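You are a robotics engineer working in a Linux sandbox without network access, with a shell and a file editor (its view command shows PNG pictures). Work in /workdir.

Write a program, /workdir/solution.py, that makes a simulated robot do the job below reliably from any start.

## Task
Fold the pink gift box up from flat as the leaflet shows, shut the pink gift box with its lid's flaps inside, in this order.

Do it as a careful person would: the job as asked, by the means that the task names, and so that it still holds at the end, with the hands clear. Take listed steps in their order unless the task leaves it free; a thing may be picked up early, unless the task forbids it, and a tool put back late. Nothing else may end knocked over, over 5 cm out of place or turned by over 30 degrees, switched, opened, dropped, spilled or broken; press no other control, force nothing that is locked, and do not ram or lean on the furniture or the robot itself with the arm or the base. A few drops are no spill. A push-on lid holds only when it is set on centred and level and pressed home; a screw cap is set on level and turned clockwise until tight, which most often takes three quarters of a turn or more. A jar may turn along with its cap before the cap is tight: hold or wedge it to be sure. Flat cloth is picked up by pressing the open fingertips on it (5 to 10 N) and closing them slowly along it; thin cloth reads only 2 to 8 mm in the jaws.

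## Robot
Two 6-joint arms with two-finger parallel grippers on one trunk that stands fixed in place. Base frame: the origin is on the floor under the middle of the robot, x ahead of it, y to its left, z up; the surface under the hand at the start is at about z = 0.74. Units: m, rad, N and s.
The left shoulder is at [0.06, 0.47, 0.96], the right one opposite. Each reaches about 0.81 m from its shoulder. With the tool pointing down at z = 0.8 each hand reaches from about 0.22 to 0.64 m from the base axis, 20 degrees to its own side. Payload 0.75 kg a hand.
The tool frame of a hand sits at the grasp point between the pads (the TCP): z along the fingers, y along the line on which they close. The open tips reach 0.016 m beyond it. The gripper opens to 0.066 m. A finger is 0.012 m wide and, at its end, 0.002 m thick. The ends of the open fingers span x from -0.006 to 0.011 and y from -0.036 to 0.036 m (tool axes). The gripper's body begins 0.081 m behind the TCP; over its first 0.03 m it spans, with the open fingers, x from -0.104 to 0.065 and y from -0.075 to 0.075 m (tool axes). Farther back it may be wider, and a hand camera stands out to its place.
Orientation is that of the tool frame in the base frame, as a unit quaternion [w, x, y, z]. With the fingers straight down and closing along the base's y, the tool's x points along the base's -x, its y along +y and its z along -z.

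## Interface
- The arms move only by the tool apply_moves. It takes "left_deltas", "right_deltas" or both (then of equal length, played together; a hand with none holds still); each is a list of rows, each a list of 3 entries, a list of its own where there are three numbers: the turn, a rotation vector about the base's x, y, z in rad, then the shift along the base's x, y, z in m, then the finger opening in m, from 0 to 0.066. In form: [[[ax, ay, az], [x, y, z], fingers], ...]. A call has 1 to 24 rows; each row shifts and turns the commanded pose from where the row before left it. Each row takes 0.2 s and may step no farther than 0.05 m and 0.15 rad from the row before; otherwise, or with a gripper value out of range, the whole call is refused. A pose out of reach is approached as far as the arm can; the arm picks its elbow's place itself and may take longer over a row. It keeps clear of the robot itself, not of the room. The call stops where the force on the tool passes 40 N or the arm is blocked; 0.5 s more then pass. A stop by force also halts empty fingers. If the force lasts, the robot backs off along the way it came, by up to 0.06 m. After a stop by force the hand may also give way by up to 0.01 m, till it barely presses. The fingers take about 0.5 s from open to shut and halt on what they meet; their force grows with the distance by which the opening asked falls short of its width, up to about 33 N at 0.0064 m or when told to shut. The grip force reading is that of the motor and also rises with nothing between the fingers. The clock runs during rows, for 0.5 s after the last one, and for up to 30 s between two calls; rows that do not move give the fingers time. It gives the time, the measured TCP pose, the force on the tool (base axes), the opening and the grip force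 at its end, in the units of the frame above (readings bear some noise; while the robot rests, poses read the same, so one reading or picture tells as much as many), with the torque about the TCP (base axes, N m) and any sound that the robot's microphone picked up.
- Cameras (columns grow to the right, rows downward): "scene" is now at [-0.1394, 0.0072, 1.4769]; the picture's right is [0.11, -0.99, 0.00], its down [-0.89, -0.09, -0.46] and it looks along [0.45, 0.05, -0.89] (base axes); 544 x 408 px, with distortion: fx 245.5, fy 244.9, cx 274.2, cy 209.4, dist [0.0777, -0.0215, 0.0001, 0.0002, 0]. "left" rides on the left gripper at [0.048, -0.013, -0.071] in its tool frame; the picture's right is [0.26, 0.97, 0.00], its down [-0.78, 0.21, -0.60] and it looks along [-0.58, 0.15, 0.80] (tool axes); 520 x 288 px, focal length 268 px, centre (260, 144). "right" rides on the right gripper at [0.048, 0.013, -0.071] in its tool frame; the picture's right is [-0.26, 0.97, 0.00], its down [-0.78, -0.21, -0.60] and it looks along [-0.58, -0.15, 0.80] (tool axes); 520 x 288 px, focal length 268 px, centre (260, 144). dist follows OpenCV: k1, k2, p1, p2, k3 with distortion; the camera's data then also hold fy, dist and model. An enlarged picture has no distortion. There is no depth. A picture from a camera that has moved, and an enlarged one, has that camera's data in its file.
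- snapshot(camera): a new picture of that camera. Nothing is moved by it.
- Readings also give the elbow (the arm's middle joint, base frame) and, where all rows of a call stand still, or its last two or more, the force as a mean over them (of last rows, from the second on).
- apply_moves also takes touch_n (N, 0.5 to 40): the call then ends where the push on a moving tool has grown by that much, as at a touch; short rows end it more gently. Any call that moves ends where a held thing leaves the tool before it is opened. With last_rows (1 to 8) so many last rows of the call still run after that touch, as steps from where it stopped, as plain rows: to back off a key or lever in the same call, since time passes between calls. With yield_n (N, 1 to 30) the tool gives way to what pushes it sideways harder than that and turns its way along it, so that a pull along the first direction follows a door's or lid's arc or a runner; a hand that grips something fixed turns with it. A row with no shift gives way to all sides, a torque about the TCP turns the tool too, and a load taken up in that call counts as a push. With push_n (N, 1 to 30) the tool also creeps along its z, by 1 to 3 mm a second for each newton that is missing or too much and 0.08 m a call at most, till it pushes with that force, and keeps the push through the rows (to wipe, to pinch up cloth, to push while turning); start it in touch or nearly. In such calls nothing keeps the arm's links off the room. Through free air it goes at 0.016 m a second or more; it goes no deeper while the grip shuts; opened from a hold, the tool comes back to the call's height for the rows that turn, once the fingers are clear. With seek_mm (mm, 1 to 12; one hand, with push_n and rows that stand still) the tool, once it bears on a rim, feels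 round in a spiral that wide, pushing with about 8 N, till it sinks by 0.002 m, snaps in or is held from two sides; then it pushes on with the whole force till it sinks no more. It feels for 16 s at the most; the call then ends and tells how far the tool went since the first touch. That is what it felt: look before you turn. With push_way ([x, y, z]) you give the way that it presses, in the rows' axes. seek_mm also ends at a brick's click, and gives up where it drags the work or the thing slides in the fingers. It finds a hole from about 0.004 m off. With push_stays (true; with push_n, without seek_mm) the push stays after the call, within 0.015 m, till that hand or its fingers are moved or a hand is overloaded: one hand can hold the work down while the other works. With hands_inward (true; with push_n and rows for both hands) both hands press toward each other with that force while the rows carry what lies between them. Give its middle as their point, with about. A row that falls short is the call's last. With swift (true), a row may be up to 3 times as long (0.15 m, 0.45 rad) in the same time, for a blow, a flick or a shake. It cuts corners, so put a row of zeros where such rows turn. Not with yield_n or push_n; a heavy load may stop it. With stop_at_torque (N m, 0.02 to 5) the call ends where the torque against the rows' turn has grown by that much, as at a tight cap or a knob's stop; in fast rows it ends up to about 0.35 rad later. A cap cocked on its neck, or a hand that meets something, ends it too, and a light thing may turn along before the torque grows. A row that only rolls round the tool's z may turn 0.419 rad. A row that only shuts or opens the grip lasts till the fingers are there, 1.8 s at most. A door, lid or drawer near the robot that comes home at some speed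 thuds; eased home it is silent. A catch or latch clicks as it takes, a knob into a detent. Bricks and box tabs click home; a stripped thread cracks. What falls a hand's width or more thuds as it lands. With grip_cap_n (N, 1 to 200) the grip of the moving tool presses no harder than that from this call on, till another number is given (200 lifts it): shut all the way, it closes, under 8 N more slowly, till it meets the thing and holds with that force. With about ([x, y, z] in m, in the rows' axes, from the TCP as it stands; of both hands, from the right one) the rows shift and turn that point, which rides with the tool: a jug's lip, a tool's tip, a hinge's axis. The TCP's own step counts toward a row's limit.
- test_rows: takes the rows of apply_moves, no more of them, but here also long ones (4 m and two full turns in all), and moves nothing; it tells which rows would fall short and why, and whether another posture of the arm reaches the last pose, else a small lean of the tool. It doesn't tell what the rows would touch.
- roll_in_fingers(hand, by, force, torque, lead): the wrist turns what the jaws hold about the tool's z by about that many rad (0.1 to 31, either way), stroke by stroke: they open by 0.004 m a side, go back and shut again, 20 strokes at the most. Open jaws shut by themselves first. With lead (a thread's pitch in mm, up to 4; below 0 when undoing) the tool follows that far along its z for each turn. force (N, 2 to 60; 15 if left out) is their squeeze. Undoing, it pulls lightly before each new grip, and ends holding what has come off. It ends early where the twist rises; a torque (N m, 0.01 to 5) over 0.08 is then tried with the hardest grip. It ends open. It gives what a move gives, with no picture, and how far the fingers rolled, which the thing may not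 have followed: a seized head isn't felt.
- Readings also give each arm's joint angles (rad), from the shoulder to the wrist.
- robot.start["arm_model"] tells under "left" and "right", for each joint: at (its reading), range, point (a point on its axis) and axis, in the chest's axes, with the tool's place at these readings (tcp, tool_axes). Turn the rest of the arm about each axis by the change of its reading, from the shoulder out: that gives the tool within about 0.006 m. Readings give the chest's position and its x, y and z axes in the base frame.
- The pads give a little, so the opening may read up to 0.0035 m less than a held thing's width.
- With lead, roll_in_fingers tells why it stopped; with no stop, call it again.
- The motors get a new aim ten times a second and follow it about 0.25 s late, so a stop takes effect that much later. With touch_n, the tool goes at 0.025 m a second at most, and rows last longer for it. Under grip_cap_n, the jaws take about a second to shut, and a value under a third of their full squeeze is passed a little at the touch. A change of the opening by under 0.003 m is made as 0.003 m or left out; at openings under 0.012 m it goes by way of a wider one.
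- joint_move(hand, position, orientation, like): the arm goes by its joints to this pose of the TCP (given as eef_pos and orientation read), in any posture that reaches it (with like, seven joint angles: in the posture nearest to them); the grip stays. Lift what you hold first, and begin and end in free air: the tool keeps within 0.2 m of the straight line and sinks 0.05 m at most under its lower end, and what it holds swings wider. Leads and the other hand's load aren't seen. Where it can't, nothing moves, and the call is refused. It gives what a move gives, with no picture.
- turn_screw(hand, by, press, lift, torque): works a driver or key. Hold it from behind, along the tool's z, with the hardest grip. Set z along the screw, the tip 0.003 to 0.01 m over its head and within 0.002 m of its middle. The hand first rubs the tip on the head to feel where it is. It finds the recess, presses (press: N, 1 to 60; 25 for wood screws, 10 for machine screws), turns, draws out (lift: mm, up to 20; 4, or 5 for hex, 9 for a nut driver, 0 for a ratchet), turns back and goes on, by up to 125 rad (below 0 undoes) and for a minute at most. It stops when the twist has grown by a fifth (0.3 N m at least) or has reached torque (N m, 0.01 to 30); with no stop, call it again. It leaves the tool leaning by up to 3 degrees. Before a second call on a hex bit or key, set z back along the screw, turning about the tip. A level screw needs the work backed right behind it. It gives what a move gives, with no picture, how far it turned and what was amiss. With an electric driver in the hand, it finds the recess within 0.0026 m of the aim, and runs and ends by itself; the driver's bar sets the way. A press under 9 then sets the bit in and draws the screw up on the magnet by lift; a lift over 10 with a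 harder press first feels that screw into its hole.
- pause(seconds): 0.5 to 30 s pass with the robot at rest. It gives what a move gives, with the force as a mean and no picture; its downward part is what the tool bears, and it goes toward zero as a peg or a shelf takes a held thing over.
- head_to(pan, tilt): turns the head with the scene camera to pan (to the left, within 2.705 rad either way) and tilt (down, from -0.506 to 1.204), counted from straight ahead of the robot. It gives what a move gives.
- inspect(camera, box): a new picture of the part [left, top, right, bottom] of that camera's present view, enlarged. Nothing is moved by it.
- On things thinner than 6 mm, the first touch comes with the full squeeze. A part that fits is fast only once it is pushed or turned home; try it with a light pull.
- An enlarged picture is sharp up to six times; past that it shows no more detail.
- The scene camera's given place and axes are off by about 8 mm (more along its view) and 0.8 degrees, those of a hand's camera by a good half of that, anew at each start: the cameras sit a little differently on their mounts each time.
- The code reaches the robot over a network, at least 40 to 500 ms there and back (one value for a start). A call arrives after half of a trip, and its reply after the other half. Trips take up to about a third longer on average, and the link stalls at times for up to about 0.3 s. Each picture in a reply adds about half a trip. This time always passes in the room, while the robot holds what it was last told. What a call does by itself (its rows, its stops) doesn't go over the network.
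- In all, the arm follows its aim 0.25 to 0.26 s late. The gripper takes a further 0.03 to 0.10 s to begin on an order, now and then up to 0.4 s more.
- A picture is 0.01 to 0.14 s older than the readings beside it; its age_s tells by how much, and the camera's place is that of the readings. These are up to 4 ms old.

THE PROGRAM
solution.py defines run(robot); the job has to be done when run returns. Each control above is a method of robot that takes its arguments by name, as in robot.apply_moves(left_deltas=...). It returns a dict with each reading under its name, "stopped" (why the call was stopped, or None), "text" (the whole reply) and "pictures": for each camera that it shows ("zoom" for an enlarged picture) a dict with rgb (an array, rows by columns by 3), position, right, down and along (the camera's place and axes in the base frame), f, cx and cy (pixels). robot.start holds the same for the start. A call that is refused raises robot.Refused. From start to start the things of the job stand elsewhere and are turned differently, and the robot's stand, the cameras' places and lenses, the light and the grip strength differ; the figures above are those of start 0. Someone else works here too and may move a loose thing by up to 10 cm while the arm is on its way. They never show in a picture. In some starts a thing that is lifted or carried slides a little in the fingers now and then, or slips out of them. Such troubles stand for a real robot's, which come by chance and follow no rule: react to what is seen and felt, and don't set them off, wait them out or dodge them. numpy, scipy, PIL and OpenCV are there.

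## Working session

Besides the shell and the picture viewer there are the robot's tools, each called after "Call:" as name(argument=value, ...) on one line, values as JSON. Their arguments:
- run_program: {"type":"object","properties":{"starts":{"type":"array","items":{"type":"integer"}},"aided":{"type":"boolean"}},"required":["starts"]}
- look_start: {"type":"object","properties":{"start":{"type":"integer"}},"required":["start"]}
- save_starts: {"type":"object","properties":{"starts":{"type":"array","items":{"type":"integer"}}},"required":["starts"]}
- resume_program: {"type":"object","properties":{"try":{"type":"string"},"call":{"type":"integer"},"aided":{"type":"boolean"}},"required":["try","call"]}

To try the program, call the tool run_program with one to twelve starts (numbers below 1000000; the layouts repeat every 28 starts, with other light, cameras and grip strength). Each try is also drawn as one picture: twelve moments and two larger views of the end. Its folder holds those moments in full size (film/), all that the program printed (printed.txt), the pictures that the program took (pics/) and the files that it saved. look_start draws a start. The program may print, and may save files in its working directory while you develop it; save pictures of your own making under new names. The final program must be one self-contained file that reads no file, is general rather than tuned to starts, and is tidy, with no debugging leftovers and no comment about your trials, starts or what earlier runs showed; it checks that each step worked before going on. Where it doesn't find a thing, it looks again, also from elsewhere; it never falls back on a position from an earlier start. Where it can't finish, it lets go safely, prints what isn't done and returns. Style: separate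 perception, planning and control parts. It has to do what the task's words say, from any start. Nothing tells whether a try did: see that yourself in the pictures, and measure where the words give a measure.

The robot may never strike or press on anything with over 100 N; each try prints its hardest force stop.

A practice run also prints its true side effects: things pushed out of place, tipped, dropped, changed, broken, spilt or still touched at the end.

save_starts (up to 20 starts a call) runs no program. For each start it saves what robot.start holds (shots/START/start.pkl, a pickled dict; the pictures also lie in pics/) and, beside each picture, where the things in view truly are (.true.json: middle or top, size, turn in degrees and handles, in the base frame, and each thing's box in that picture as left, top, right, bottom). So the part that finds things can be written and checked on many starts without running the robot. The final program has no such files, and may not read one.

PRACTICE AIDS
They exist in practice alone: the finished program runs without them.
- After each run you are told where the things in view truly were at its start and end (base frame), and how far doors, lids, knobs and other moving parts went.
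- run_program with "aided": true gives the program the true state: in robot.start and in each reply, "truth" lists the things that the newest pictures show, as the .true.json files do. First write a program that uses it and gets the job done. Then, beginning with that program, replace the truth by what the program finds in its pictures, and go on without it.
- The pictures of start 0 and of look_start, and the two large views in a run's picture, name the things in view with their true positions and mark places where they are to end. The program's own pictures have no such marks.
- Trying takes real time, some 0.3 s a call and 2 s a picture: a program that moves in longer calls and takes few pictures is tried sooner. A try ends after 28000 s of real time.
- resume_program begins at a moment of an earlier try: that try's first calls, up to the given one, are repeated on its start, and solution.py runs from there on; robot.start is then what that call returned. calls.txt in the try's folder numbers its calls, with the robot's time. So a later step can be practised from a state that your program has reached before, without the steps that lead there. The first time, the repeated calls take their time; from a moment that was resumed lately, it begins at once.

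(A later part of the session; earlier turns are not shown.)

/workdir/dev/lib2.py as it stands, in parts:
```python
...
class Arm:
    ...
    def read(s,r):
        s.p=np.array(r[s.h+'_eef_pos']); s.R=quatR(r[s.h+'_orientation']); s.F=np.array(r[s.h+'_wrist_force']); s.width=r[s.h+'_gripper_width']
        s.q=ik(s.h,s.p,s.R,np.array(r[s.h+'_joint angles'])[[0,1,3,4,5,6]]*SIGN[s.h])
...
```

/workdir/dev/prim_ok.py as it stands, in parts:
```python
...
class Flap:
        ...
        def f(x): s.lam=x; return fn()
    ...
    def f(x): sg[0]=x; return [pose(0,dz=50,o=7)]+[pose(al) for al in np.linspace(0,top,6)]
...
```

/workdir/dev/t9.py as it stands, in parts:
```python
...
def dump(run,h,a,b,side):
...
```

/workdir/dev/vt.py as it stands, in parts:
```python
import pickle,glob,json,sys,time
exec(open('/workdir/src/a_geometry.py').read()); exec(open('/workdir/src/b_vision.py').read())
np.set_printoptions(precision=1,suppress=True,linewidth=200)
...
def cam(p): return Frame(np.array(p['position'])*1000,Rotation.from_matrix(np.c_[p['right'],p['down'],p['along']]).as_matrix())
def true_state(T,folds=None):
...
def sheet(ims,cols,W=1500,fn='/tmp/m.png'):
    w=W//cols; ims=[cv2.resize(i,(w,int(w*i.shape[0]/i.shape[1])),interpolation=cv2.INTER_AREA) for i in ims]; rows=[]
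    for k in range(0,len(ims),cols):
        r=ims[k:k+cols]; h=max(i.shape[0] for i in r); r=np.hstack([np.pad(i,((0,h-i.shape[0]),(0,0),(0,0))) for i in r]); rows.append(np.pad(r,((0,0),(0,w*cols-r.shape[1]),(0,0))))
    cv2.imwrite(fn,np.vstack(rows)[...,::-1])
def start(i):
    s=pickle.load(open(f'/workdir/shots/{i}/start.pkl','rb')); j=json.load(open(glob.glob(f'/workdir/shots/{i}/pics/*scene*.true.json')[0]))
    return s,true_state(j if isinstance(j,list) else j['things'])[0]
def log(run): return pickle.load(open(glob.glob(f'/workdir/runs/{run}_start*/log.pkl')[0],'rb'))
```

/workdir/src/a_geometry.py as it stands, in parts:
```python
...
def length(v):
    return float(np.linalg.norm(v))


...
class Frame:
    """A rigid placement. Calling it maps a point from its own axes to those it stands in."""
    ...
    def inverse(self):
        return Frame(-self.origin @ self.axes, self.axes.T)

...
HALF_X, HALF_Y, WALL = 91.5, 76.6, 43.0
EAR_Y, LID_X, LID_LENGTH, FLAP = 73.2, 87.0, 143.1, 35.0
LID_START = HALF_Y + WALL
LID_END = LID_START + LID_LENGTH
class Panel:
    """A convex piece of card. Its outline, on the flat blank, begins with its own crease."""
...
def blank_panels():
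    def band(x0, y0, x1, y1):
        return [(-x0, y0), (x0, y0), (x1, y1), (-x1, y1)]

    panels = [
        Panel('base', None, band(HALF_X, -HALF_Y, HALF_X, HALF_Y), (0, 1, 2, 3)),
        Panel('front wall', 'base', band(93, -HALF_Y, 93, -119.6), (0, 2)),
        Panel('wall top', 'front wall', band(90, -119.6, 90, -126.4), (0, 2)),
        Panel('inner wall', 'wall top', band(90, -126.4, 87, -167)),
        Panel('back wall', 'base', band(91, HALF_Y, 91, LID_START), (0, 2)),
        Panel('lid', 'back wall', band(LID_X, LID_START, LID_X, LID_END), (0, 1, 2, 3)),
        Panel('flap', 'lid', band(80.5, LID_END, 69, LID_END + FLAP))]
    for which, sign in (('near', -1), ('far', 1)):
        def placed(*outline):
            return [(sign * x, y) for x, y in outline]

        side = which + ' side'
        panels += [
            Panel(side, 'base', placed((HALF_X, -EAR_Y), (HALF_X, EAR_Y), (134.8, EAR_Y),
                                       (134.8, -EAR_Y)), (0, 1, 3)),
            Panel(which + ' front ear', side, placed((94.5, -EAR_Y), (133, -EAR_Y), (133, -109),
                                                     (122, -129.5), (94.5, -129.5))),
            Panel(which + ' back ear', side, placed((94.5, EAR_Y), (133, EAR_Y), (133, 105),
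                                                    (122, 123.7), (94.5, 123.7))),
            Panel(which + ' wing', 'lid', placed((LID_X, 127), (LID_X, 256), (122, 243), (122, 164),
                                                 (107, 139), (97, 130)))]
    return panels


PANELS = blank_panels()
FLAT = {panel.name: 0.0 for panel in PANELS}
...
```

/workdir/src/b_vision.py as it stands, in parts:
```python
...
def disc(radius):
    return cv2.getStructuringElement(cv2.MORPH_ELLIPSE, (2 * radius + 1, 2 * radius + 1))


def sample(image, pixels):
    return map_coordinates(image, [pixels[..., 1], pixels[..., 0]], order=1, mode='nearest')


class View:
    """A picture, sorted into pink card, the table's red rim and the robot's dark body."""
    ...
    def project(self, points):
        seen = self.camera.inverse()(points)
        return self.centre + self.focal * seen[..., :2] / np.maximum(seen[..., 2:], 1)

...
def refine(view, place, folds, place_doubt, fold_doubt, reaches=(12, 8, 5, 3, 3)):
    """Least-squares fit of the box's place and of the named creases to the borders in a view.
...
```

Call:
run_program(starts=[0,1,5], aided=true)

```text
start 0: the program ran to its end; ended at 215 s after 99 calls; force stops 0; side effects: none; picture: runs/057_start0/film.png
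truly, at the start (base frame, m): pink gift box middle [0.471, 0.002, 0.741], turned -1.0 degrees; pink gift box left front ear middle [0.356, -0.096, 0.741], turned to -0.0 degrees (shut 90.0, open 0.0); pink gift box inner wall middle [0.468, -0.146, 0.741], turned to 0.0 degrees (shut 90.0, open 0.0); pink gift box wall top middle [0.468, -0.122, 0.741], turned to -0.0 degrees (shut 90.0, open 0.0); pink gift box left back ear middle [0.36, 0.102, 0.741], turned to 0.0 degrees (shut 90.0, open 0.0); pink gift box front wall middle [0.469, -0.097, 0.741], turned to -0.0 degrees (shut 90.0, open 0.0); pink gift box left lid wing middle [0.372, 0.198, 0.741], turned to 0.0 degrees (shut 90.0, open 0.0); pink gift box left side middle [0.358, 0.004, 0.741], turned to 0.0 degrees (shut 90.0, open 0.0); pink gift box back wall middle [0.473, 0.1, 0.741], turned to -0.0 degrees (shut 90.0, open 0.0); pink gift box lid middle [0.475, 0.193, 0.741], turned to 0.0 degrees (shut 90.0, open 0.0); pink gift box right front ear middle [0.582, -0.101, 0.741], turned to -0.0 degrees (shut 90.0, open 0.0); pink gift box lid flap middle [0.477, 0.281, 0.741], turned to 0.0 degrees (shut 90.0, open 0.0); pink gift box right side middle [0.584, -0.001, 0.741], turned to 0.0 degrees (shut 90.0, open 0.0); pink gift box right back ear middle [0.586, 0.097, 0.741], turned to 0.0 degrees (shut 90.0, open 0.0); pink gift box right lid wing middle [0.579, 0.193, 0.741], turned to 0.0 degrees (shut 90.0, open 0.0); leaflet middle [0.743, -0.09, 0.873], turned -89.0 degrees
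truly, at the end (base frame, m): pink gift box middle [0.471, 0.002, 0.741], turned -1.0 degrees; pink gift box lid flap middle [0.477, 0.281, 0.741], turned to 0.0 degrees (shut 90.0, open 0.0); pink gift box left lid wing middle [0.372, 0.198, 0.741], turned to 0.0 degrees (shut 90.0, open 0.0); pink gift box lid middle [0.475, 0.193, 0.741], turned to 0.0 degrees (shut 90.0, open 0.0); blue vent cap middle [0.495, 0.56, 0.748], turned -90.0 degrees; pink gift box inner wall middle [0.468, -0.146, 0.741], turned to 0.0 degrees (shut 90.0, open 0.0); pink gift box left back ear middle [0.36, 0.102, 0.741], turned to 0.0 degrees (shut 90.0, open 0.0); pink gift box wall top middle [0.468, -0.122, 0.741], turned to -0.0 degrees (shut 90.0, open 0.0); pink gift box left front ear middle [0.356, -0.096, 0.741], turned to -0.0 degrees (shut 90.0, open 0.0); pink gift box right lid wing middle [0.579, 0.193, 0.741], turned to 0.0 degrees (shut 90.0, open 0.0); pink gift box back wall middle [0.473, 0.1, 0.741], turned to -0.0 degrees (shut 90.0, open 0.0); pink gift box front wall middle [0.469, -0.097, 0.741], turned to -0.0 degrees (shut 90.0, open 0.0); parts block middle [0.53, 0.66, 0.763], turned -90.0 degrees; pink gift box right front ear middle [0.582, -0.101, 0.741], turned to -0.0 degrees (shut 90.0, open 0.0); pink gift box right back ear middle [0.586, 0.097, 0.741], turned to 0.0 degrees (shut 90.0, open 0.0); pink gift box left side middle [0.358, 0.004, 0.741], turned to 0.0 degrees (shut 90.0, open 0.0)
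truly, parts that move: pink gift box left front ear turns from 90 (shut) to 0 (open) degrees: -0 at the start, -0 to -0 on the way, -0 at the end; pink gift box inner wall turns from 90 (shut) to 0 (open) degrees: 0 at the start, 0 to 0 on the way, 0 at the end; pink gift box wall top turns from 90 (shut) to 0 (open) degrees: -0 at the start, -0 to -0 on the way, -0 at the end; pink gift box left back ear turns from 90 (shut) to 0 (open) degrees: 0 at the start, 0 to 0 on the way, 0 at the end; pink gift box front wall turns from 90 (shut) to 0 (open) degrees: -0 at the start, -0 to -0 on the way, -0 at the end; pink gift box left lid wing turns from 90 (shut) to 0 (open) degrees: 0 at the start, 0 to 0 on the way, 0 at the end; pink gift box left side turns from 90 (shut) to 0 (open) degrees: 0 at the start, 0 to 0 on the way, 0 at the end; pink gift box back wall turns from 90 (shut) to 0 (open) degrees: -0 at the start, -0 to -0 on the way, -0 at the end

start 1: the program ran to its end; ended at 191 s after 99 calls; force stops 0; side effects: none; picture: runs/057_start1/film.png
truly, at the start (base frame, m): pink gift box middle [0.488, -0.023, 0.741], turned 11.0 degrees; pink gift box left front ear middle [0.396, -0.143, 0.741], turned to -0.0 degrees (shut 90.0, open 0.0); pink gift box inner wall middle [0.516, -0.167, 0.741], turned to 0.0 degrees (shut 90.0, open 0.0); pink gift box wall top middle [0.512, -0.143, 0.741], turned to -0.0 degrees (shut 90.0, open 0.0); pink gift box left side middle [0.377, -0.044, 0.741], turned to 0.0 degrees (shut 90.0, open 0.0); pink gift box front wall middle [0.507, -0.119, 0.741], turned to -0.0 degrees (shut 90.0, open 0.0); pink gift box left lid wing middle [0.35, 0.148, 0.741], turned to 0.0 degrees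 (shut 90.0, open 0.0); pink gift box left back ear middle [0.359, 0.052, 0.741], turned to 0.0 degrees (shut 90.0, open 0.0); pink gift box lid middle [0.452, 0.165, 0.741], turned to 0.0 degrees (shut 90.0, open 0.0); pink gift box back wall middle [0.47, 0.074, 0.741], turned to -0.0 degrees (shut 90.0, open 0.0); pink gift box lid flap middle [0.435, 0.252, 0.741], turned to 0.0 degrees (shut 90.0, open 0.0); pink gift box right front ear middle [0.618, -0.099, 0.741], turned to -0.0 degrees (shut 90.0, open 0.0); pink gift box right lid wing middle [0.553, 0.188, 0.741], turned to 0.0 degrees (shut 90.0, open 0.0); pink gift box right back ear middle [0.58, 0.095, 0.741], turned to 0.0 degrees (shut 90.0, open 0.0); pink gift box right side middle [0.599, -0.001, 0.741], turned to 0.0 degrees (shut 90.0, open 0.0)
truly, at the end (base frame, m): pink gift box middle [0.488, -0.023, 0.741], turned 11.0 degrees; pink gift box lid flap middle [0.435, 0.252, 0.741], turned to 0.0 degrees (shut 90.0, open 0.0); pink gift box left lid wing middle [0.35, 0.148, 0.741], turned to 0.0 degrees (shut 90.0, open 0.0); pink gift box left front ear middle [0.396, -0.143, 0.741], turned to -0.0 degrees (shut 90.0, open 0.0); pink gift box lid middle [0.452, 0.165, 0.741], turned to 0.0 degrees (shut 90.0, open 0.0); blue vent cap middle [0.495, 0.56, 0.748], turned -90.0 degrees; pink gift box inner wall middle [0.516, -0.167, 0.741], turned to 0.0 degrees (shut 90.0, open 0.0); pink gift box right lid wing middle [0.553, 0.188, 0.741], turned to 0.0 degrees (shut 90.0, open 0.0); pink gift box wall top middle [0.512, -0.143, 0.741], turned to -0.0 degrees (shut 90.0, open 0.0); pink gift box front wall middle [0.507, -0.119, 0.741], turned to -0.0 degrees (shut 90.0, open 0.0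); refill bottle middle [0.585, 0.56, 0.767], turned -90.0 degrees; pink gift box back wall middle [0.47, 0.074, 0.741], turned to -0.0 degrees (shut 90.0, open 0.0); pink gift box left back ear middle [0.359, 0.052, 0.741], turned to 0.0 degrees (shut 90.0, open 0.0); pink gift box left side middle [0.377, -0.044, 0.741], turned to 0.0 degrees (shut 90.0, open 0.0); parts block middle [0.53, 0.66, 0.763], turned -90.0 degrees; pink gift box right back ear middle [0.58, 0.095, 0.741], turned to 0.0 degrees (shut 90.0, open 0.0)
truly, parts that move: pink gift box left front ear turns from 90 (shut) to 0 (open) degrees: -0 at the start, -0 to -0 on the way, -0 at the end; pink gift box inner wall turns from 90 (shut) to 0 (open) degrees: 0 at the start, 0 to 0 on the way, 0 at the end; pink gift box wall top turns from 90 (shut) to 0 (open) degrees: -0 at the start, -0 to -0 on the way, -0 at the end; pink gift box left side turns from 90 (shut) to 0 (open) degrees: 0 at the start, 0 to 0 on the way, 0 at the end; pink gift box front wall turns from 90 (shut) to 0 (open) degrees: -0 at the start, -0 to -0 on the way, -0 at the end; pink gift box left lid wing turns from 90 (shut) to 0 (open) degrees: 0 at the start, 0 to 0 on the way, 0 at the end; pink gift box left back ear turns from 90 (shut) to 0 (open) degrees: 0 at the start, 0 to 0 on the way, 0 at the end; pink gift box lid turns from 90 (shut) to 0 (open) degrees: 0 at the start, 0 to 0 on the way, 0 at the end

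start 5: the program ran to its end; ended at 192 s after 99 calls; force stops 0; side effects: none; picture: runs/057_start5/film.png
truly, at the start (base frame, m): pink gift box middle [0.48, -0.045, 0.741], turned -2.0 degrees; pink gift box left front ear middle [0.363, -0.141, 0.741], turned to -0.0 degrees (shut 90.0, open 0.0); pink gift box inner wall middle [0.474, -0.193, 0.741], turned to 0.0 degrees (shut 90.0, open 0.0); pink gift box left back ear middle [0.371, 0.057, 0.741], turned to 0.0 degrees (shut 90.0, open 0.0); pink gift box wall top middle [0.475, -0.168, 0.741], turned to -0.0 degrees (shut 90.0, open 0.0); pink gift box front wall middle [0.476, -0.143, 0.741], turned to -0.0 degrees (shut 90.0, open 0.0); pink gift box left side middle [0.367, -0.041, 0.741], turned to 0.0 degrees (shut 90.0, open 0.0); pink gift box left lid wing middle [0.384, 0.153, 0.741], turned to 0.0 degrees (shut 90.0, open 0.0); pink gift box back wall middle [0.484, 0.053, 0.741], turned to -0.0 degrees (shut 90.0, open 0.0); pink gift box lid middle [0.488, 0.146, 0.741], turned to 0.0 degrees (shut 90.0, open 0.0); pink gift box right front ear middle [0.589, -0.15, 0.741], turned to -0.0 degrees (shut 90.0, open 0.0); pink gift box lid flap middle [0.491, 0.235, 0.741], turned to 0.0 degrees (shut 90.0, open 0.0); pink gift box right side middle [0.593, -0.05, 0.741], turned to 0.0 degrees (shut 90.0, open 0.0)
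truly, at the end (base frame, m): pink gift box middle [0.48, -0.045, 0.741], turned -2.0 degrees; pink gift box lid flap middle [0.491, 0.235, 0.741], turned to 0.0 degrees (shut 90.0, open 0.0); pink gift box inner wall middle [0.474, -0.193, 0.741], turned to 0.0 degrees (shut 90.0, open 0.0); pink gift box left lid wing middle [0.384, 0.153, 0.741], turned to 0.0 degrees (shut 90.0, open 0.0); pink gift box left front ear middle [0.363, -0.141, 0.741], turned to -0.0 degrees (shut 90.0, open 0.0); pink gift box wall top middle [0.475, -0.168, 0.741], turned to -0.0 degrees (shut 90.0, open 0.0); blue vent cap middle [0.495, 0.56, 0.748], turned -90.0 degrees; pink gift box front wall middle [0.476, -0.143, 0.741], turned to -0.0 degrees (shut 90.0, open 0.0); pink gift box lid middle [0.488, 0.146, 0.741], turned to 0.0 degrees (shut 90.0, open 0.0); refill bottle middle [0.585, 0.56, 0.767], turned -90.0 degrees; pink gift box left back ear middle [0.371, 0.057, 0.741], turned to 0.0 degrees (shut 90.0, open 0.0); pink gift box right front ear middle [0.589, -0.15, 0.741], turned to -0.0 degrees (shut 90.0, open 0.0); pink gift box right lid wing middle [0.591, 0.145, 0.741], turned to 0.0 degrees (shut 90.0, open 0.0); pink gift box left side middle [0.367, -0.041, 0.741], turned to 0.0 degrees (shut 90.0, open 0.0); pink gift box back wall middle [0.484, 0.053, 0.741], turned to -0.0 degrees (shut 90.0, open 0.0); parts block middle [0.53, 0.66, 0.763], turned -90.0 degrees
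truly, parts that move: pink gift box left front ear turns from 90 (shut) to 0 (open) degrees: -0 at the start, -0 to -0 on the way, -0 at the end; pink gift box inner wall turns from 90 (shut) to 0 (open) degrees: 0 at the start, 0 to 0 on the way, 0 at the end; pink gift box left back ear turns from 90 (shut) to 0 (open) degrees: 0 at the start, 0 to 0 on the way, 0 at the end; pink gift box wall top turns from 90 (shut) to 0 (open) degrees: -0 at the start, -0 to -0 on the way, -0 at the end; pink gift box front wall turns from 90 (shut) to 0 (open) degrees: -0 at the start, -0 to -0 on the way, -0 at the end; pink gift box left side turns from 90 (shut) to 0 (open) degrees: 0 at the start, 0 to 0 on the way, 0 at the end; pink gift box left lid wing turns from 90 (shut) to 0 (open) degrees: 0 at the start, 0 to 0 on the way, 0 at the end; pink gift box back wall turns from 90 (shut) to 0 (open) degrees: -0 at the start, -0 to -0 on the way, -0 at the end
```

```bash
cd /workdir && cat > dev/v2.py <<'EOF'
exec(open('/workdir/dev/vt.py').read())
L=pickle.load(open('runs/057_start0/log.pkl','rb')); Z=[e for e in L if e.get('tag','').startswith('z')]
B=true_state(Z[0]['r']['truth'])[0]; p=Z[0]['pic']; v=View(p,cam(p)); f=refine(v,B,FLAT,(15,15,8,.7,.7,1),{},(30,30,20,12,8,5,3,3)); print(f.share,f.place.origin-B.origin)
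k=3.0; X,Y=np.meshgrid(np.arange(-145,145,1/k),np.arange(-180,310,1/k),indexing='ij'); pts=np.stack([X,Y,X*0+3],-1); acc=np.zeros(X.shape+(3,)); W=np.zeros(X.shape)
for e in Z[1:]:
    p=e['pic']; v=View(p,cam(p)); px=v.project(f.place(pts)).astype(np.float32); w=np.clip(np.minimum(px,v.size-1-px).min(-1),0,50)
    acc+=cv2.remap(p['rgb'],px[...,0],px[...,1],cv2.INTER_CUBIC)*w[...,None]; W+=w
im=(acc/np.maximum(W,1e-6)[...,None]).astype(np.uint8)
g=cv2.GaussianBlur(im.astype(np.float32),(0,0),0.8); red=(g[...,0]-g[...,1])/(g.mean(2)+10)
def cross(x=None,y=None):
    a=red[int((x+145)*k)] if y is None else red[:,int((y+180)*k)]; o=-180 if y is None else -145; t=0.12
    i=np.nonzero((a[:-1]>t)!=(a[1:]>t))[0]; return (i+(t-a[i])/(a[i+1]-a[i]))/k+o
for x in (-130,-125,-115,-105,-100,-96,-83,-75,-60,-50,-40,0,40,50,60,75,83,96,100,105,115,125,130): print('x',x,cross(x=x))
for y in (-170,-168,-165,-150,-130,-123,-115,-100,-80,-70,0,80,100,115,122,128,133,140,150,200,250,260,265,280,295): print('y',y,cross(y=y))
for P in PANELS:
    for m in P.marks[::2]: cv2.circle(im,(int((m[1]+180)*k),int((m[0]+145)*k)),1,(0,0,255),-1)
cv2.imwrite('/tmp/m.png',im[...,::-1])
EOF
python3 dev/v2.py
```

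```text
0.7505255526493461 [ -4.6 -15.8  -8.9]
x -130 [-113.6  109.4]
x -125 [-123.9  118.7]
x -115 [-128.6  124.1  152.2  245.5]
x -105 [-128.5  124.1  137.1  249.5]
x -100 [-128.6  124.2  132.1  251.4]
x -96 [-128.4  124.1  129.3  253. ]
x -83 [-167.   263.8]
x -75 [-167.1  284.8]
x -60 [-170.1  -72.3  -67.1  297.6]
x -50 [-170.1  -72.3  -67.2  297.6]
x -40 [-170.1  -72.3  -67.2  297.6]
x 0 [-167.4  297.6]
x 40 [-170.5  -72.5  -67.5  297.6]
x 50 [-170.5  -72.4  -67.5  297.5]
x 60 [-170.6  -72.5  -67.5  297.5]
x 75 [-167.6  285.9]
x 83 [-167.6  263.5]
x 96 [-127.6 -126.2 -122.2 -109.4 -108.5 -107.8 -103.7 -103.6 -100.9 -100.4  -96.6  101.5  102.4  109.3  109.4  115.5  118.   123.3  128.8  253.1]
x 100 [-129.2  123.8  131.5  251.6]
x 105 [-129.3  123.8  136.1  249.7]
x 115 [-129.4  123.8  149.7  245.7]
x 125 [-127.3  120.9]
x 130 [-117.4  111. ]
y -170 [-64.9 -34.8  35.5  67.2]
y -168 [-67.6 -32.9  33.8  69. ]
y -165 [-86.1  87.1]
y -150 [-87.1  88.2]
y -130 [-88.6  89.4]
y -123 [-125.7  -94.9  -89.2   89.5   96.2  127.2]
y -115 [-129.5  -94.3  -93.4  131.2]
y -100 [-132.8  -94.3  -93.1   95.6   96.1  134.1]
y -80 [-133.1  -94.9  -92.9   93.9   95.9  133.7]
y -70 [-134.6  -68.8  -31.4   32.7   70.1  135.5]
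y 0 [-134.5  135.7]
y 80 [-132.7  -94.8  -91.5   92.6   95.1  133.5]
y 100 [-132.3  -94.6  -91.5   92.7   95.9  133.6]
y 115 [-127.2  -94.5  -91.3   92.5   95.8  128.1]
y 122 [-123.7  -94.6  -88.7   88.    95.3  124.4]
y 128 [-93.6  94.2]
y 133 [-101.2  102. ]
y 140 [-107.7  108.5]
y 150 [-113.7  115.2]
y 200 [-122.   122.9]
y 250 [-103.7  104.2]
y 260 [-88.7  88.1]
y 265 [-81.6  81.9]
y 280 [-76.2  77.1]
y 295 [-71.1  71.9]
```

View /tmp/m.png

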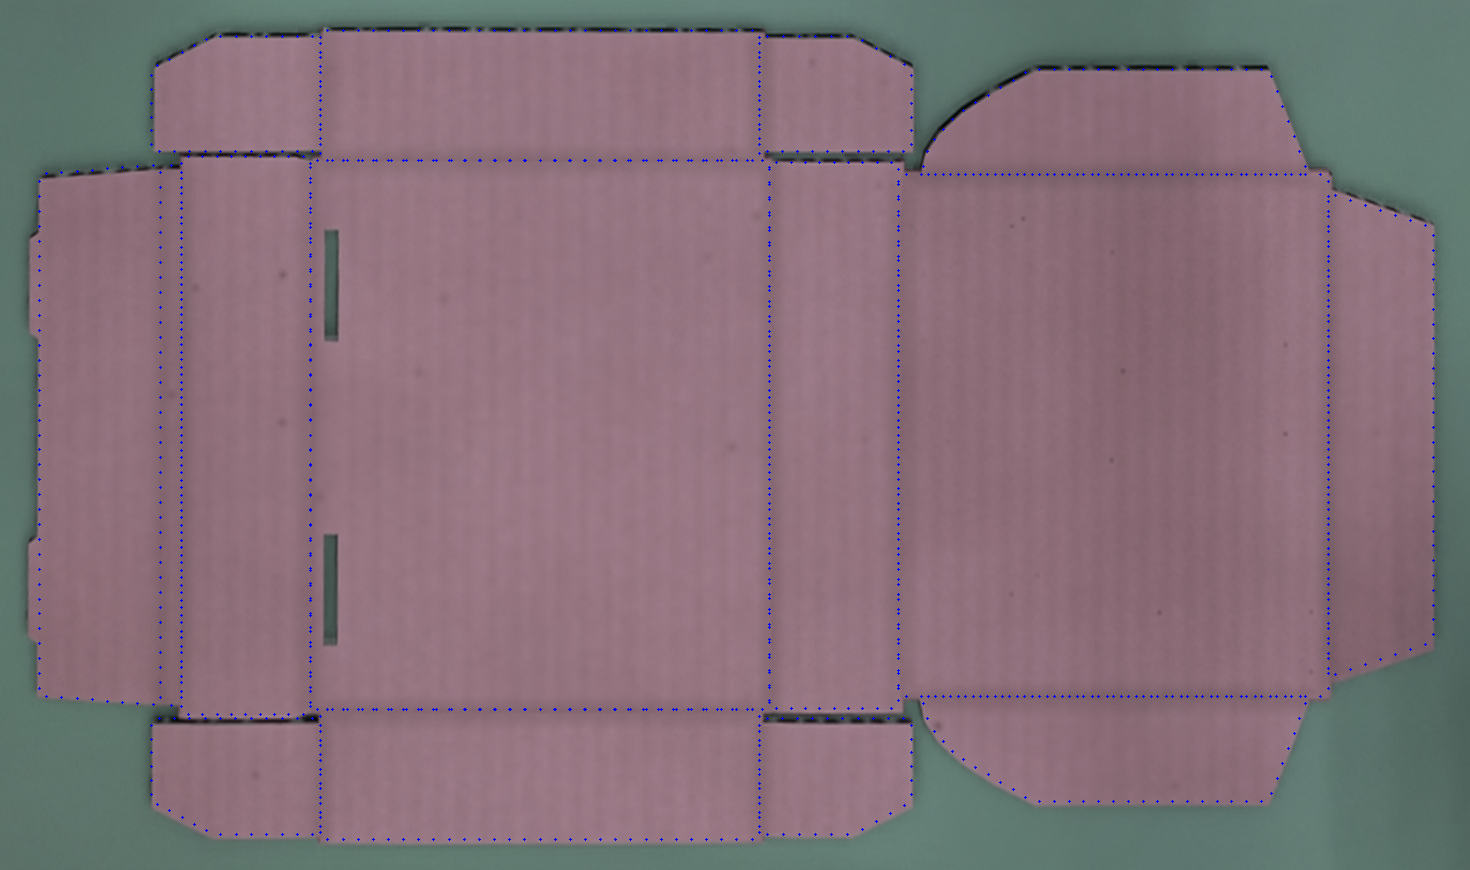

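```bash
cd /workdir && python3 - <<'EOF'
s=open('src/a_geometry.py').read()
s=s.replace("band(93, -HALF_Y, 93, -119.6)","band(93.3, -HALF_Y, 93.3, -119.6)").replace("band(90, -119.6, 90, -126.4)","band(89.3, -119.6, 89.3, -126.4)").replace("band(90, -126.4, 87, -167)","band(89.3, -126.4, 86.5, -167.3)")
s=s.replace("band(91, HALF_Y, 91, LID_START)","band(92, HALF_Y, 92, LID_START)").replace("band(80.5, LID_END, 69,","band(82.2, LID_END, 70.6,")
a=s.index("            Panel(side, 'base'"); b=s.index("    return panels")
s=s[:a]+"""            Panel(side, 'base', placed((HALF_X, -EAR_Y), (HALF_X, EAR_Y), (135, EAR_Y),
                                       (135, -EAR_Y)), (0, 1, 3)),
            Panel(which + ' front ear', side, placed((94.8, -EAR_Y), (133.2, -EAR_Y), (133.2, -109),
                                                     (123.3, -128.8), (94.8, -128.8))),
            Panel(which + ' back ear', side, placed((94.8, EAR_Y), (133.2, EAR_Y), (133.2, 104.5),
                                                    (123.3, 124), (94.8, 124))),
            Panel(which + ' tab', 'inner wall', placed((33, -167.3), (68.5, -167.3), (65.5, -170.3),
                                                       (35.5, -170.3))),
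            Panel(which + ' wing', 'lid', placed((LID_X, 126.8), (LID_X, 256.5), (122.4, 243), (122.4, 163),
                                                 (108, 140), (101.6, 133), (94, 128)))]
"""+s[b:]
open('src/a_geometry.py','w').write(s)
EOF
cat > dev/v3.py <<'EOF'
exec(open('/workdir/dev/vt.py').read())
L=pickle.load(open('runs/057_start0/log.pkl','rb')); H=[e for e in L if e.get('tag','')=='l']; ims=[]
R=[e for e in L if e.get('tag','')=='r']
for e in H[-3:]+R[-3:-2]:
    p=e['pic']; h='left' if e['tag']=='l' else 'right'; r=[x for x in L if x['n']<e['n'] and 'left_eef_pos' in x['r']][-1]['r']; q=r[h+'_orientation']; T=Frame(np.array(r[h+'_eef_pos'])*1000,Rotation.from_quat(q[1:]+q[:1]).as_matrix()); w=r[h+'_gripper_width']*500
    v=View(p,cam(p)); M=T.inverse()@v.camera; np.set_printoptions(precision=3); print(M.origin,M.axes.T.ravel(),w)
    im=cv2.resize((255*(p['rgb']/255)**0.55).astype(np.uint8),None,fx=3,fy=3,interpolation=cv2.INTER_CUBIC)
    for s in (-1,1):
        for x in (-6,6):
            for y in (0,2):
                for z in (16,0): u=(v.project(T((x,s*(w+y),z)))+0.5)*3-0.5; cv2.circle(im,(int(u[0]),int(u[1])),3,(255,0,0) if z else (0,255,0),-1)
    ims.append(im[100:700,300:1300])
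sheet(ims,2)
EOF
python3 dev/v3.py
```

```text
[ 47.103 -12.557 -72.622] [ 0.256  0.967  0.    -0.777  0.205 -0.595 -0.575  0.152  0.804] 32.95
[ 47.097 -12.195 -72.434] [ 0.255  0.967  0.    -0.777  0.205 -0.595 -0.575  0.151  0.804] 15.0
[ 47.196 -12.396 -72.335] [ 0.255  0.967 -0.    -0.776  0.205 -0.596 -0.576  0.152  0.803] 0.0
[ 48.734  12.307 -71.897] [-0.257  0.966 -0.002 -0.774 -0.207 -0.598 -0.578 -0.152  0.802] 32.95
```

View /tmp/m.png

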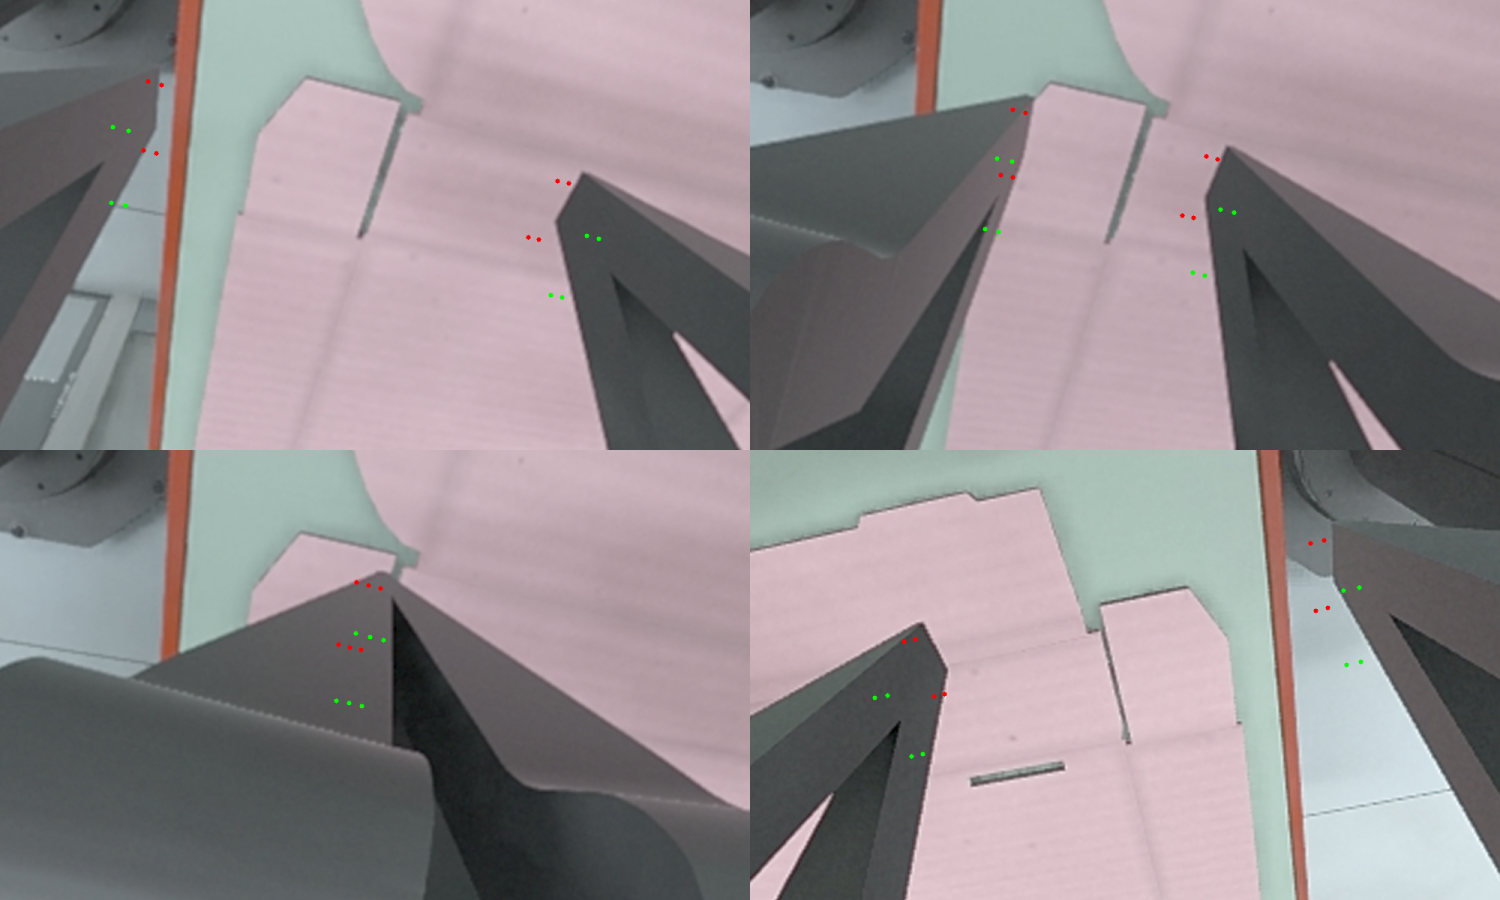

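```bash
cd /workdir && cat > dev/v4.py <<'EOF'
exec(open('/workdir/dev/vt.py').read())
from scipy.optimize import least_squares
np.set_printoptions(precision=2)
def tool(r,h): q=r[h+'_orientation']; return Frame(np.array(r[h+'_eef_pos'])*1000,Rotation.from_quat(list(q[1:])+list(q[:1])).as_matrix())
D=[]
for i in range(20):
    s,B=start(i)
    for h in ('left','right'):
        p=s['pictures'][h]; M=tool(s,h).inverse()@cam(p); D.append((i,h,View(p,M),s[h+'_gripper_width']*500,p))
for h in ('left','right'): print(h,np.mean([d[2].camera.origin for d in D if d[1]==h],0),np.std([d[2].camera.origin for d in D if d[1]==h],0))
# per finger (own side / other side of the camera): xa, ya, xb, slope of outer edge in y, slope of inner edge in x
th=np.array([-5,1,5,0.30,0.30, -5,1,5,0.30,0.30])
def segs(th,h,w):
    S=[]
    for k,sg in enumerate((-1,1) if h=='left' else (1,-1)):
        xa,ya,xb,be,ga=th[5*k:5*k+5]; A=np.array([xa,sg*(w+ya),16]); A0=np.array([xa,sg*w,16]); Bq=np.array([xb,sg*w,16])
        S+=[(A,A+np.array([0,sg*be,-1])*25,np.linspace(.1,1,14)),(Bq,Bq+np.array([ga,0,-1])*25,np.linspace(.1,1,14)),(A0,Bq,np.linspace(.25,.75,7))]
    return S
def pts(th,d,off):
    i,h,v,w,p=d; S=segs(th,h,w); P=[];N=[]
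    for j,(a,b,t) in enumerate(S):
        u=v.project(a+(b-a)*t[:,None]-off); n=(u[-1]-u[0])[::-1]*[-1,1]; n/=length(n); k=j//3*3
        c=v.project((S[k][1]+S[k+1][1]+S[k][0]+S[k+1][0])/4-off); n*=np.sign(n@(u.mean(0)-c)); P.append(u); N.append(np.tile(n,(len(u),1)))
    return np.vstack(P),np.vstack(N)
def match(d,P,N,R):
    st=np.arange(-R-1,R+2,0.5); g=sample(np.log(d[2].grey+15),P[:,None]+st[:,None]*N[:,None]); dg=g[:,2:]-g[:,:-2]; k=dg[:,1:-1].argmax(1)+1; i=np.arange(len(k)); a,b,c=dg[i,k-1],dg[i,k],dg[i,k+1]
    return P+N*(st[k+1]+0.25*np.clip((a-c)/(a-2*b+c-1e-9),-1,1))[:,None]
off=np.zeros((len(D),3))
for R in (25,20,15,10,6,4,3):
    Ms=[]
    for d,o in zip(D,off): P,N=pts(th,d,o); Ms.append((match(d,P,N,R),N))
    def res(x): 
        o=x[10:].reshape(-1,3); return np.concatenate([np.arcsinh(((pts(x[:10],d,oo)[0]-M)*N).sum(1)/(R/5))*0.5 for d,oo,(M,N) in zip(D,o,Ms)]+[x[10:]/3])
    sp=np.zeros((70*len(D)+3*len(D),10+3*len(D)),int); sp[:70*len(D),:10]=1
    for j in range(len(D)): sp[70*j:70*j+70,10+3*j:13+3*j]=1
    sp[70*len(D):,10:]=np.eye(3*len(D))
    r=least_squares(res,np.r_[th,off.ravel()],jac_sparsity=sp,max_nfev=15,loss='soft_l1',f_scale=0.5,x_scale='jac'); th=r.x[:10]; off=r.x[10:].reshape(-1,3)
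    print(R,th,np.median(np.abs(np.sinh(r.fun[:70*len(D)]*2)*R/5)))
print(off.mean(0),off.std(0),np.abs(off).max(0)); print(off[[0,1,2,3,10,11]])
ims=[]
for j in (0,13,22,35):
    d=D[j]; im=cv2.resize(d[4]['rgb'],None,fx=3,fy=3,interpolation=cv2.INTER_CUBIC)
    for u in pts(th,d,off[j])[0]: cv2.circle(im,(int(u[0]*3+1),int(u[1]*3+1)),2,(255,255,0),-1)
    ims.append(im[100:700,200:1400])
sheet(ims,2,1200)
EOF
python3 dev/v4.py
```

```text
left [ 48.   -12.81 -72.4 ] [0.46 0.65 0.17]
right [ 47.94  12.67 -71.63] [0.46 0.34 0.44]
25 [ 49.16 -47.55   9.56   0.03   0.35  14.06 -24.02   8.56  -0.2    0.31] 1.9337014299797457
20 [ 47.48 -29.31   4.86  -0.11   0.47  33.86 -24.77   8.35  -0.27   0.32] 4.372136823243256
15 [ 47.15 -31.94   5.32  -0.17   0.41  31.17 -24.88   5.33  -0.29   0.34] 5.4291456844095585
10 [ 46.89 -34.21   5.14  -0.18   0.41  29.1  -25.02   4.93  -0.28   0.34] 4.269238012463886
6 [ 46.84 -34.81   5.02  -0.09   0.4   29.31 -25.16   4.77  -0.27   0.33] 2.741319844707753
4 [ 46.83 -33.8    5.3   -0.1    0.38  29.03 -25.19   4.58  -0.28   0.34] 1.8967929963677514
3 [ 46.77 -33.99   5.52  -0.09   0.37  29.24 -25.06   4.7   -0.28   0.34] 1.4883555625446663
[ 0.07 -0.45 -0.15] [2.42 3.8  3.82] [4.75 8.05 9.35]
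[[ 0.84 -1.92 -3.59]
 [-2.54 -8.05  1.93]
 [ 4.75 -5.41  9.35]
 [-2.02 -1.56 -3.28]
 [ 1.57  2.11 -2.46]
 [ 1.96 -2.79  3.93]]
```

View /tmp/m.png

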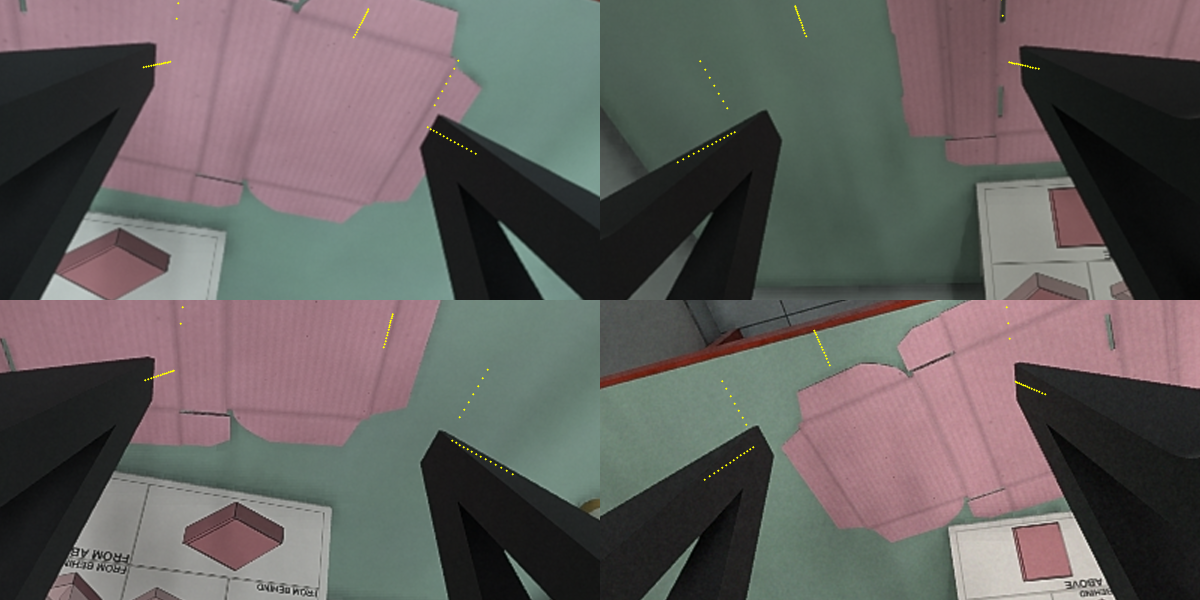

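```bash
cd /workdir && cat > dev/v5.py <<'EOF'
exec(open('/workdir/dev/vt.py').read())
def tool(r,h): q=r[h+'_orientation']; return Frame(np.array(r[h+'_eef_pos'])*1000,Rotation.from_quat(list(q[1:])+list(q[:1])).as_matrix())
for h in ('left','right'):
  A=[]
  for i in range(20):
    s,B=start(i); p=s['pictures'][h]; v=View(p,cam(p)); g=cv2.resize(v.grey,None,fx=4,fy=4,interpolation=cv2.INTER_CUBIC)
    if h=='right': g=g[:,::-1]
    o=[]
    for (x0,x1,y0,y1),ds in (((140,200,40,110),((1,-1),(1,0.3))),((325,385,85,150),((0,-1),(-1,-0.1)))):
        c=g[4*y0:4*y1,4*x0:4*x1]; m=c<(np.percentile(c,8)+np.percentile(c,80))/2; m=cv2.morphologyEx(m.astype(np.uint8),cv2.MORPH_OPEN,disc(2)); n,l,st,_=cv2.connectedComponentsWithStats(m); y,x=np.nonzero(l==1+st[1:,4].argmax())
        for d in ds: k=np.argsort(x*d[0]+y*d[1])[-6:]; o+=[x[k].mean()/4+x0,y[k].mean()/4+y0]
    A.append(o)
    if i<6: print(h,i,np.array(o),(tool(s,h).inverse()@v.camera).origin)
  print(np.median(A,0),np.std(A,0))
EOF
python3 dev/v5.py
```

```text
left 0 [170.   63.  169.1  90.4 359.4 110.  346.8 131.9] [ 47.7 -13.6 -72.2]
left 1 [173.9  82.6 173.  106.3 348.1 122.2 337.  141.5] [ 47.5 -13.  -72.5]
left 2 [188.   64.9 186.2  91.  366.1 109.7 353.5 130.4] [ 47.9 -13.6 -72.4]
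left 3 [170.1  66.  169.2  91.  348.2 110.1 336.6 130.5] [ 48.6 -12.3 -71.9]
left 4 [175.1  61.2 174.1  87.  351.5 104.5 339.8 125.3] [ 48.7 -13.5 -72.7]
left 5 [171.8  69.6 170.5  92.8 336.3 110.  326.2 129.1] [ 48.  -13.3 -72.4]
[170.8  67.1 169.8  92.9 353.1 111.1 341.4 132.5] [7.9 7.5 7.5 6.5 8.3 6.  7.5 5.4]
right 0 [160.7  65.8 160.1  91.9 343.9 110.  332.1 131. ] [ 47.6  12.5 -71.7]
right 1 [176.7  67.4 175.3  92.3 350.2 110.1 338.2 130.6] [ 47.7  12.8 -71.4]
right 2 [192.1  68.2 189.8  92.9 363.6 111.8 351.5 132.1] [ 48.   12.4 -71.7]
right 3 [180.9  80.8 179.3 105.3 358.  123.3 346.  143.6] [ 48.4  12.8 -71.6]
right 4 [156.2  63.3 155.9  89.8 341.2 108.3 329.5 130.1] [ 48.3  12.5 -71.6]
right 5 [174.   49.3 172.5  79.6 376.7 101.3 362.  125.6] [ 48.1  12.8 -71.5]
[170.8  66.6 171.   92.1 349.7 110.1 337.9 130.8] [ 9.7 11.3  9.1  9.2  9.7  8.2  8.9  6.9]
```

```bash
cd /workdir && cat > dev/v6.py <<'EOF'
exec(open('/workdir/dev/vt.py').read())
from scipy.optimize import least_squares
np.set_printoptions(precision=2)
def tool(r,h): q=r[h+'_orientation']; return Frame(np.array(r[h+'_eef_pos'])*1000,Rotation.from_quat(list(q[1:])+list(q[:1])).as_matrix())
def corners(v,h):
    g=cv2.resize(v.grey,None,fx=3,fy=3,interpolation=cv2.INTER_CUBIC); o=[]
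    if h=='right': g=g[:,::-1]
    for (x0,x1,y0,y1),ds in (((110,225,20,135),((1,-1),(1,0.3))),((300,410,65,175),((0,-1),(-1,-0.1)))):
        c=g[3*y0:3*y1,3*x0:3*x1]; m=c<0.55*np.percentile(c,10)+0.45*np.percentile(c,65); m=cv2.morphologyEx(m.astype(np.uint8),cv2.MORPH_OPEN,disc(2)); n,l,st,_=cv2.connectedComponentsWithStats(m); y,x=np.nonzero(l==1+st[1:,4].argmax())
        for d in ds: k=np.argsort(x*d[0]+y*d[1])[-5:]; o.append([(x[k].mean()-1)/3+x0,(y[k].mean()-1)/3+y0])
    o=np.array(o)
    if h=='right': o[:,0]=519-o[:,0]
    return o
D=[]
for i in range(20):
    s,B=start(i)
    for h in ('left','right'):
        p=s['pictures'][h]; M=tool(s,h).inverse()@cam(p); v=View(p,M); D.append((i,h,v,s[h+'_gripper_width']*500,corners(v,h)))
def P3(th,h,w):
    s=1 if h=='left' else -1
    return np.array([[th[0],-s*(w+th[1]),16],[th[2],-s*(w+th[3]),16],[th[4],s*(w+th[5]),16],[th[6],s*(w+th[7]),16]])
def res(x): return np.concatenate([(d[2].project(P3(x[:8],d[1],d[3])-o)-d[4]).ravel()/0.6 for d,o in zip(D,x[8:].reshape(-1,3))]+[x[8:]/3])
r=least_squares(res,np.r_[-5,1,5,0,-5,1,5,0,np.zeros(3*len(D))],loss='soft_l1',f_scale=3); off=r.x[8:].reshape(-1,3)
print(r.x[:8]); print(np.abs(r.fun[:320].reshape(-1,8)*0.6).max(1)); print(off.std(0),off[[0,1,2,3,10,11]]); pickle.dump({(d[0],d[1]):o for d,o in zip(D,off)},open('/tmp/off.pkl','wb'))
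print([np.mean([d[2].camera.axes for d in D if d[1]==h],0) for h in ('left','right')])
EOF
python3 dev/v6.py
```

```text
[ 8.4   0.2  -1.27 -0.05  8.39  0.63 -1.44  0.34]
[0.31 0.76 1.33 0.33 0.17 0.57 0.36 0.17 0.25 0.44 0.24 0.45 0.45 0.29 0.88 0.55 0.86 0.42 0.52 0.53 0.26 0.91 0.98 0.63 0.23 1.14 0.36 1.04 0.63 0.78 0.3  0.93 0.77 0.62 0.55 0.48 0.23 0.49 0.49
 0.47]
[4.19 2.6  4.05] [[-2.69  0.35  4.17]
 [ 0.42 -3.04  0.34]
 [ 5.82 -0.95  0.04]
 [ 1.77  1.05 -4.29]
 [ 5.12  2.52 -8.1 ]
 [-8.97  2.35  7.25]]
[array([[ 0.26, -0.78, -0.58],
       [ 0.97,  0.21,  0.15],
       [-0.  , -0.6 ,  0.8 ]]), array([[-0.26, -0.78, -0.58],
       [ 0.97, -0.21, -0.15],
       [ 0.  , -0.6 ,  0.8 ]])]
```

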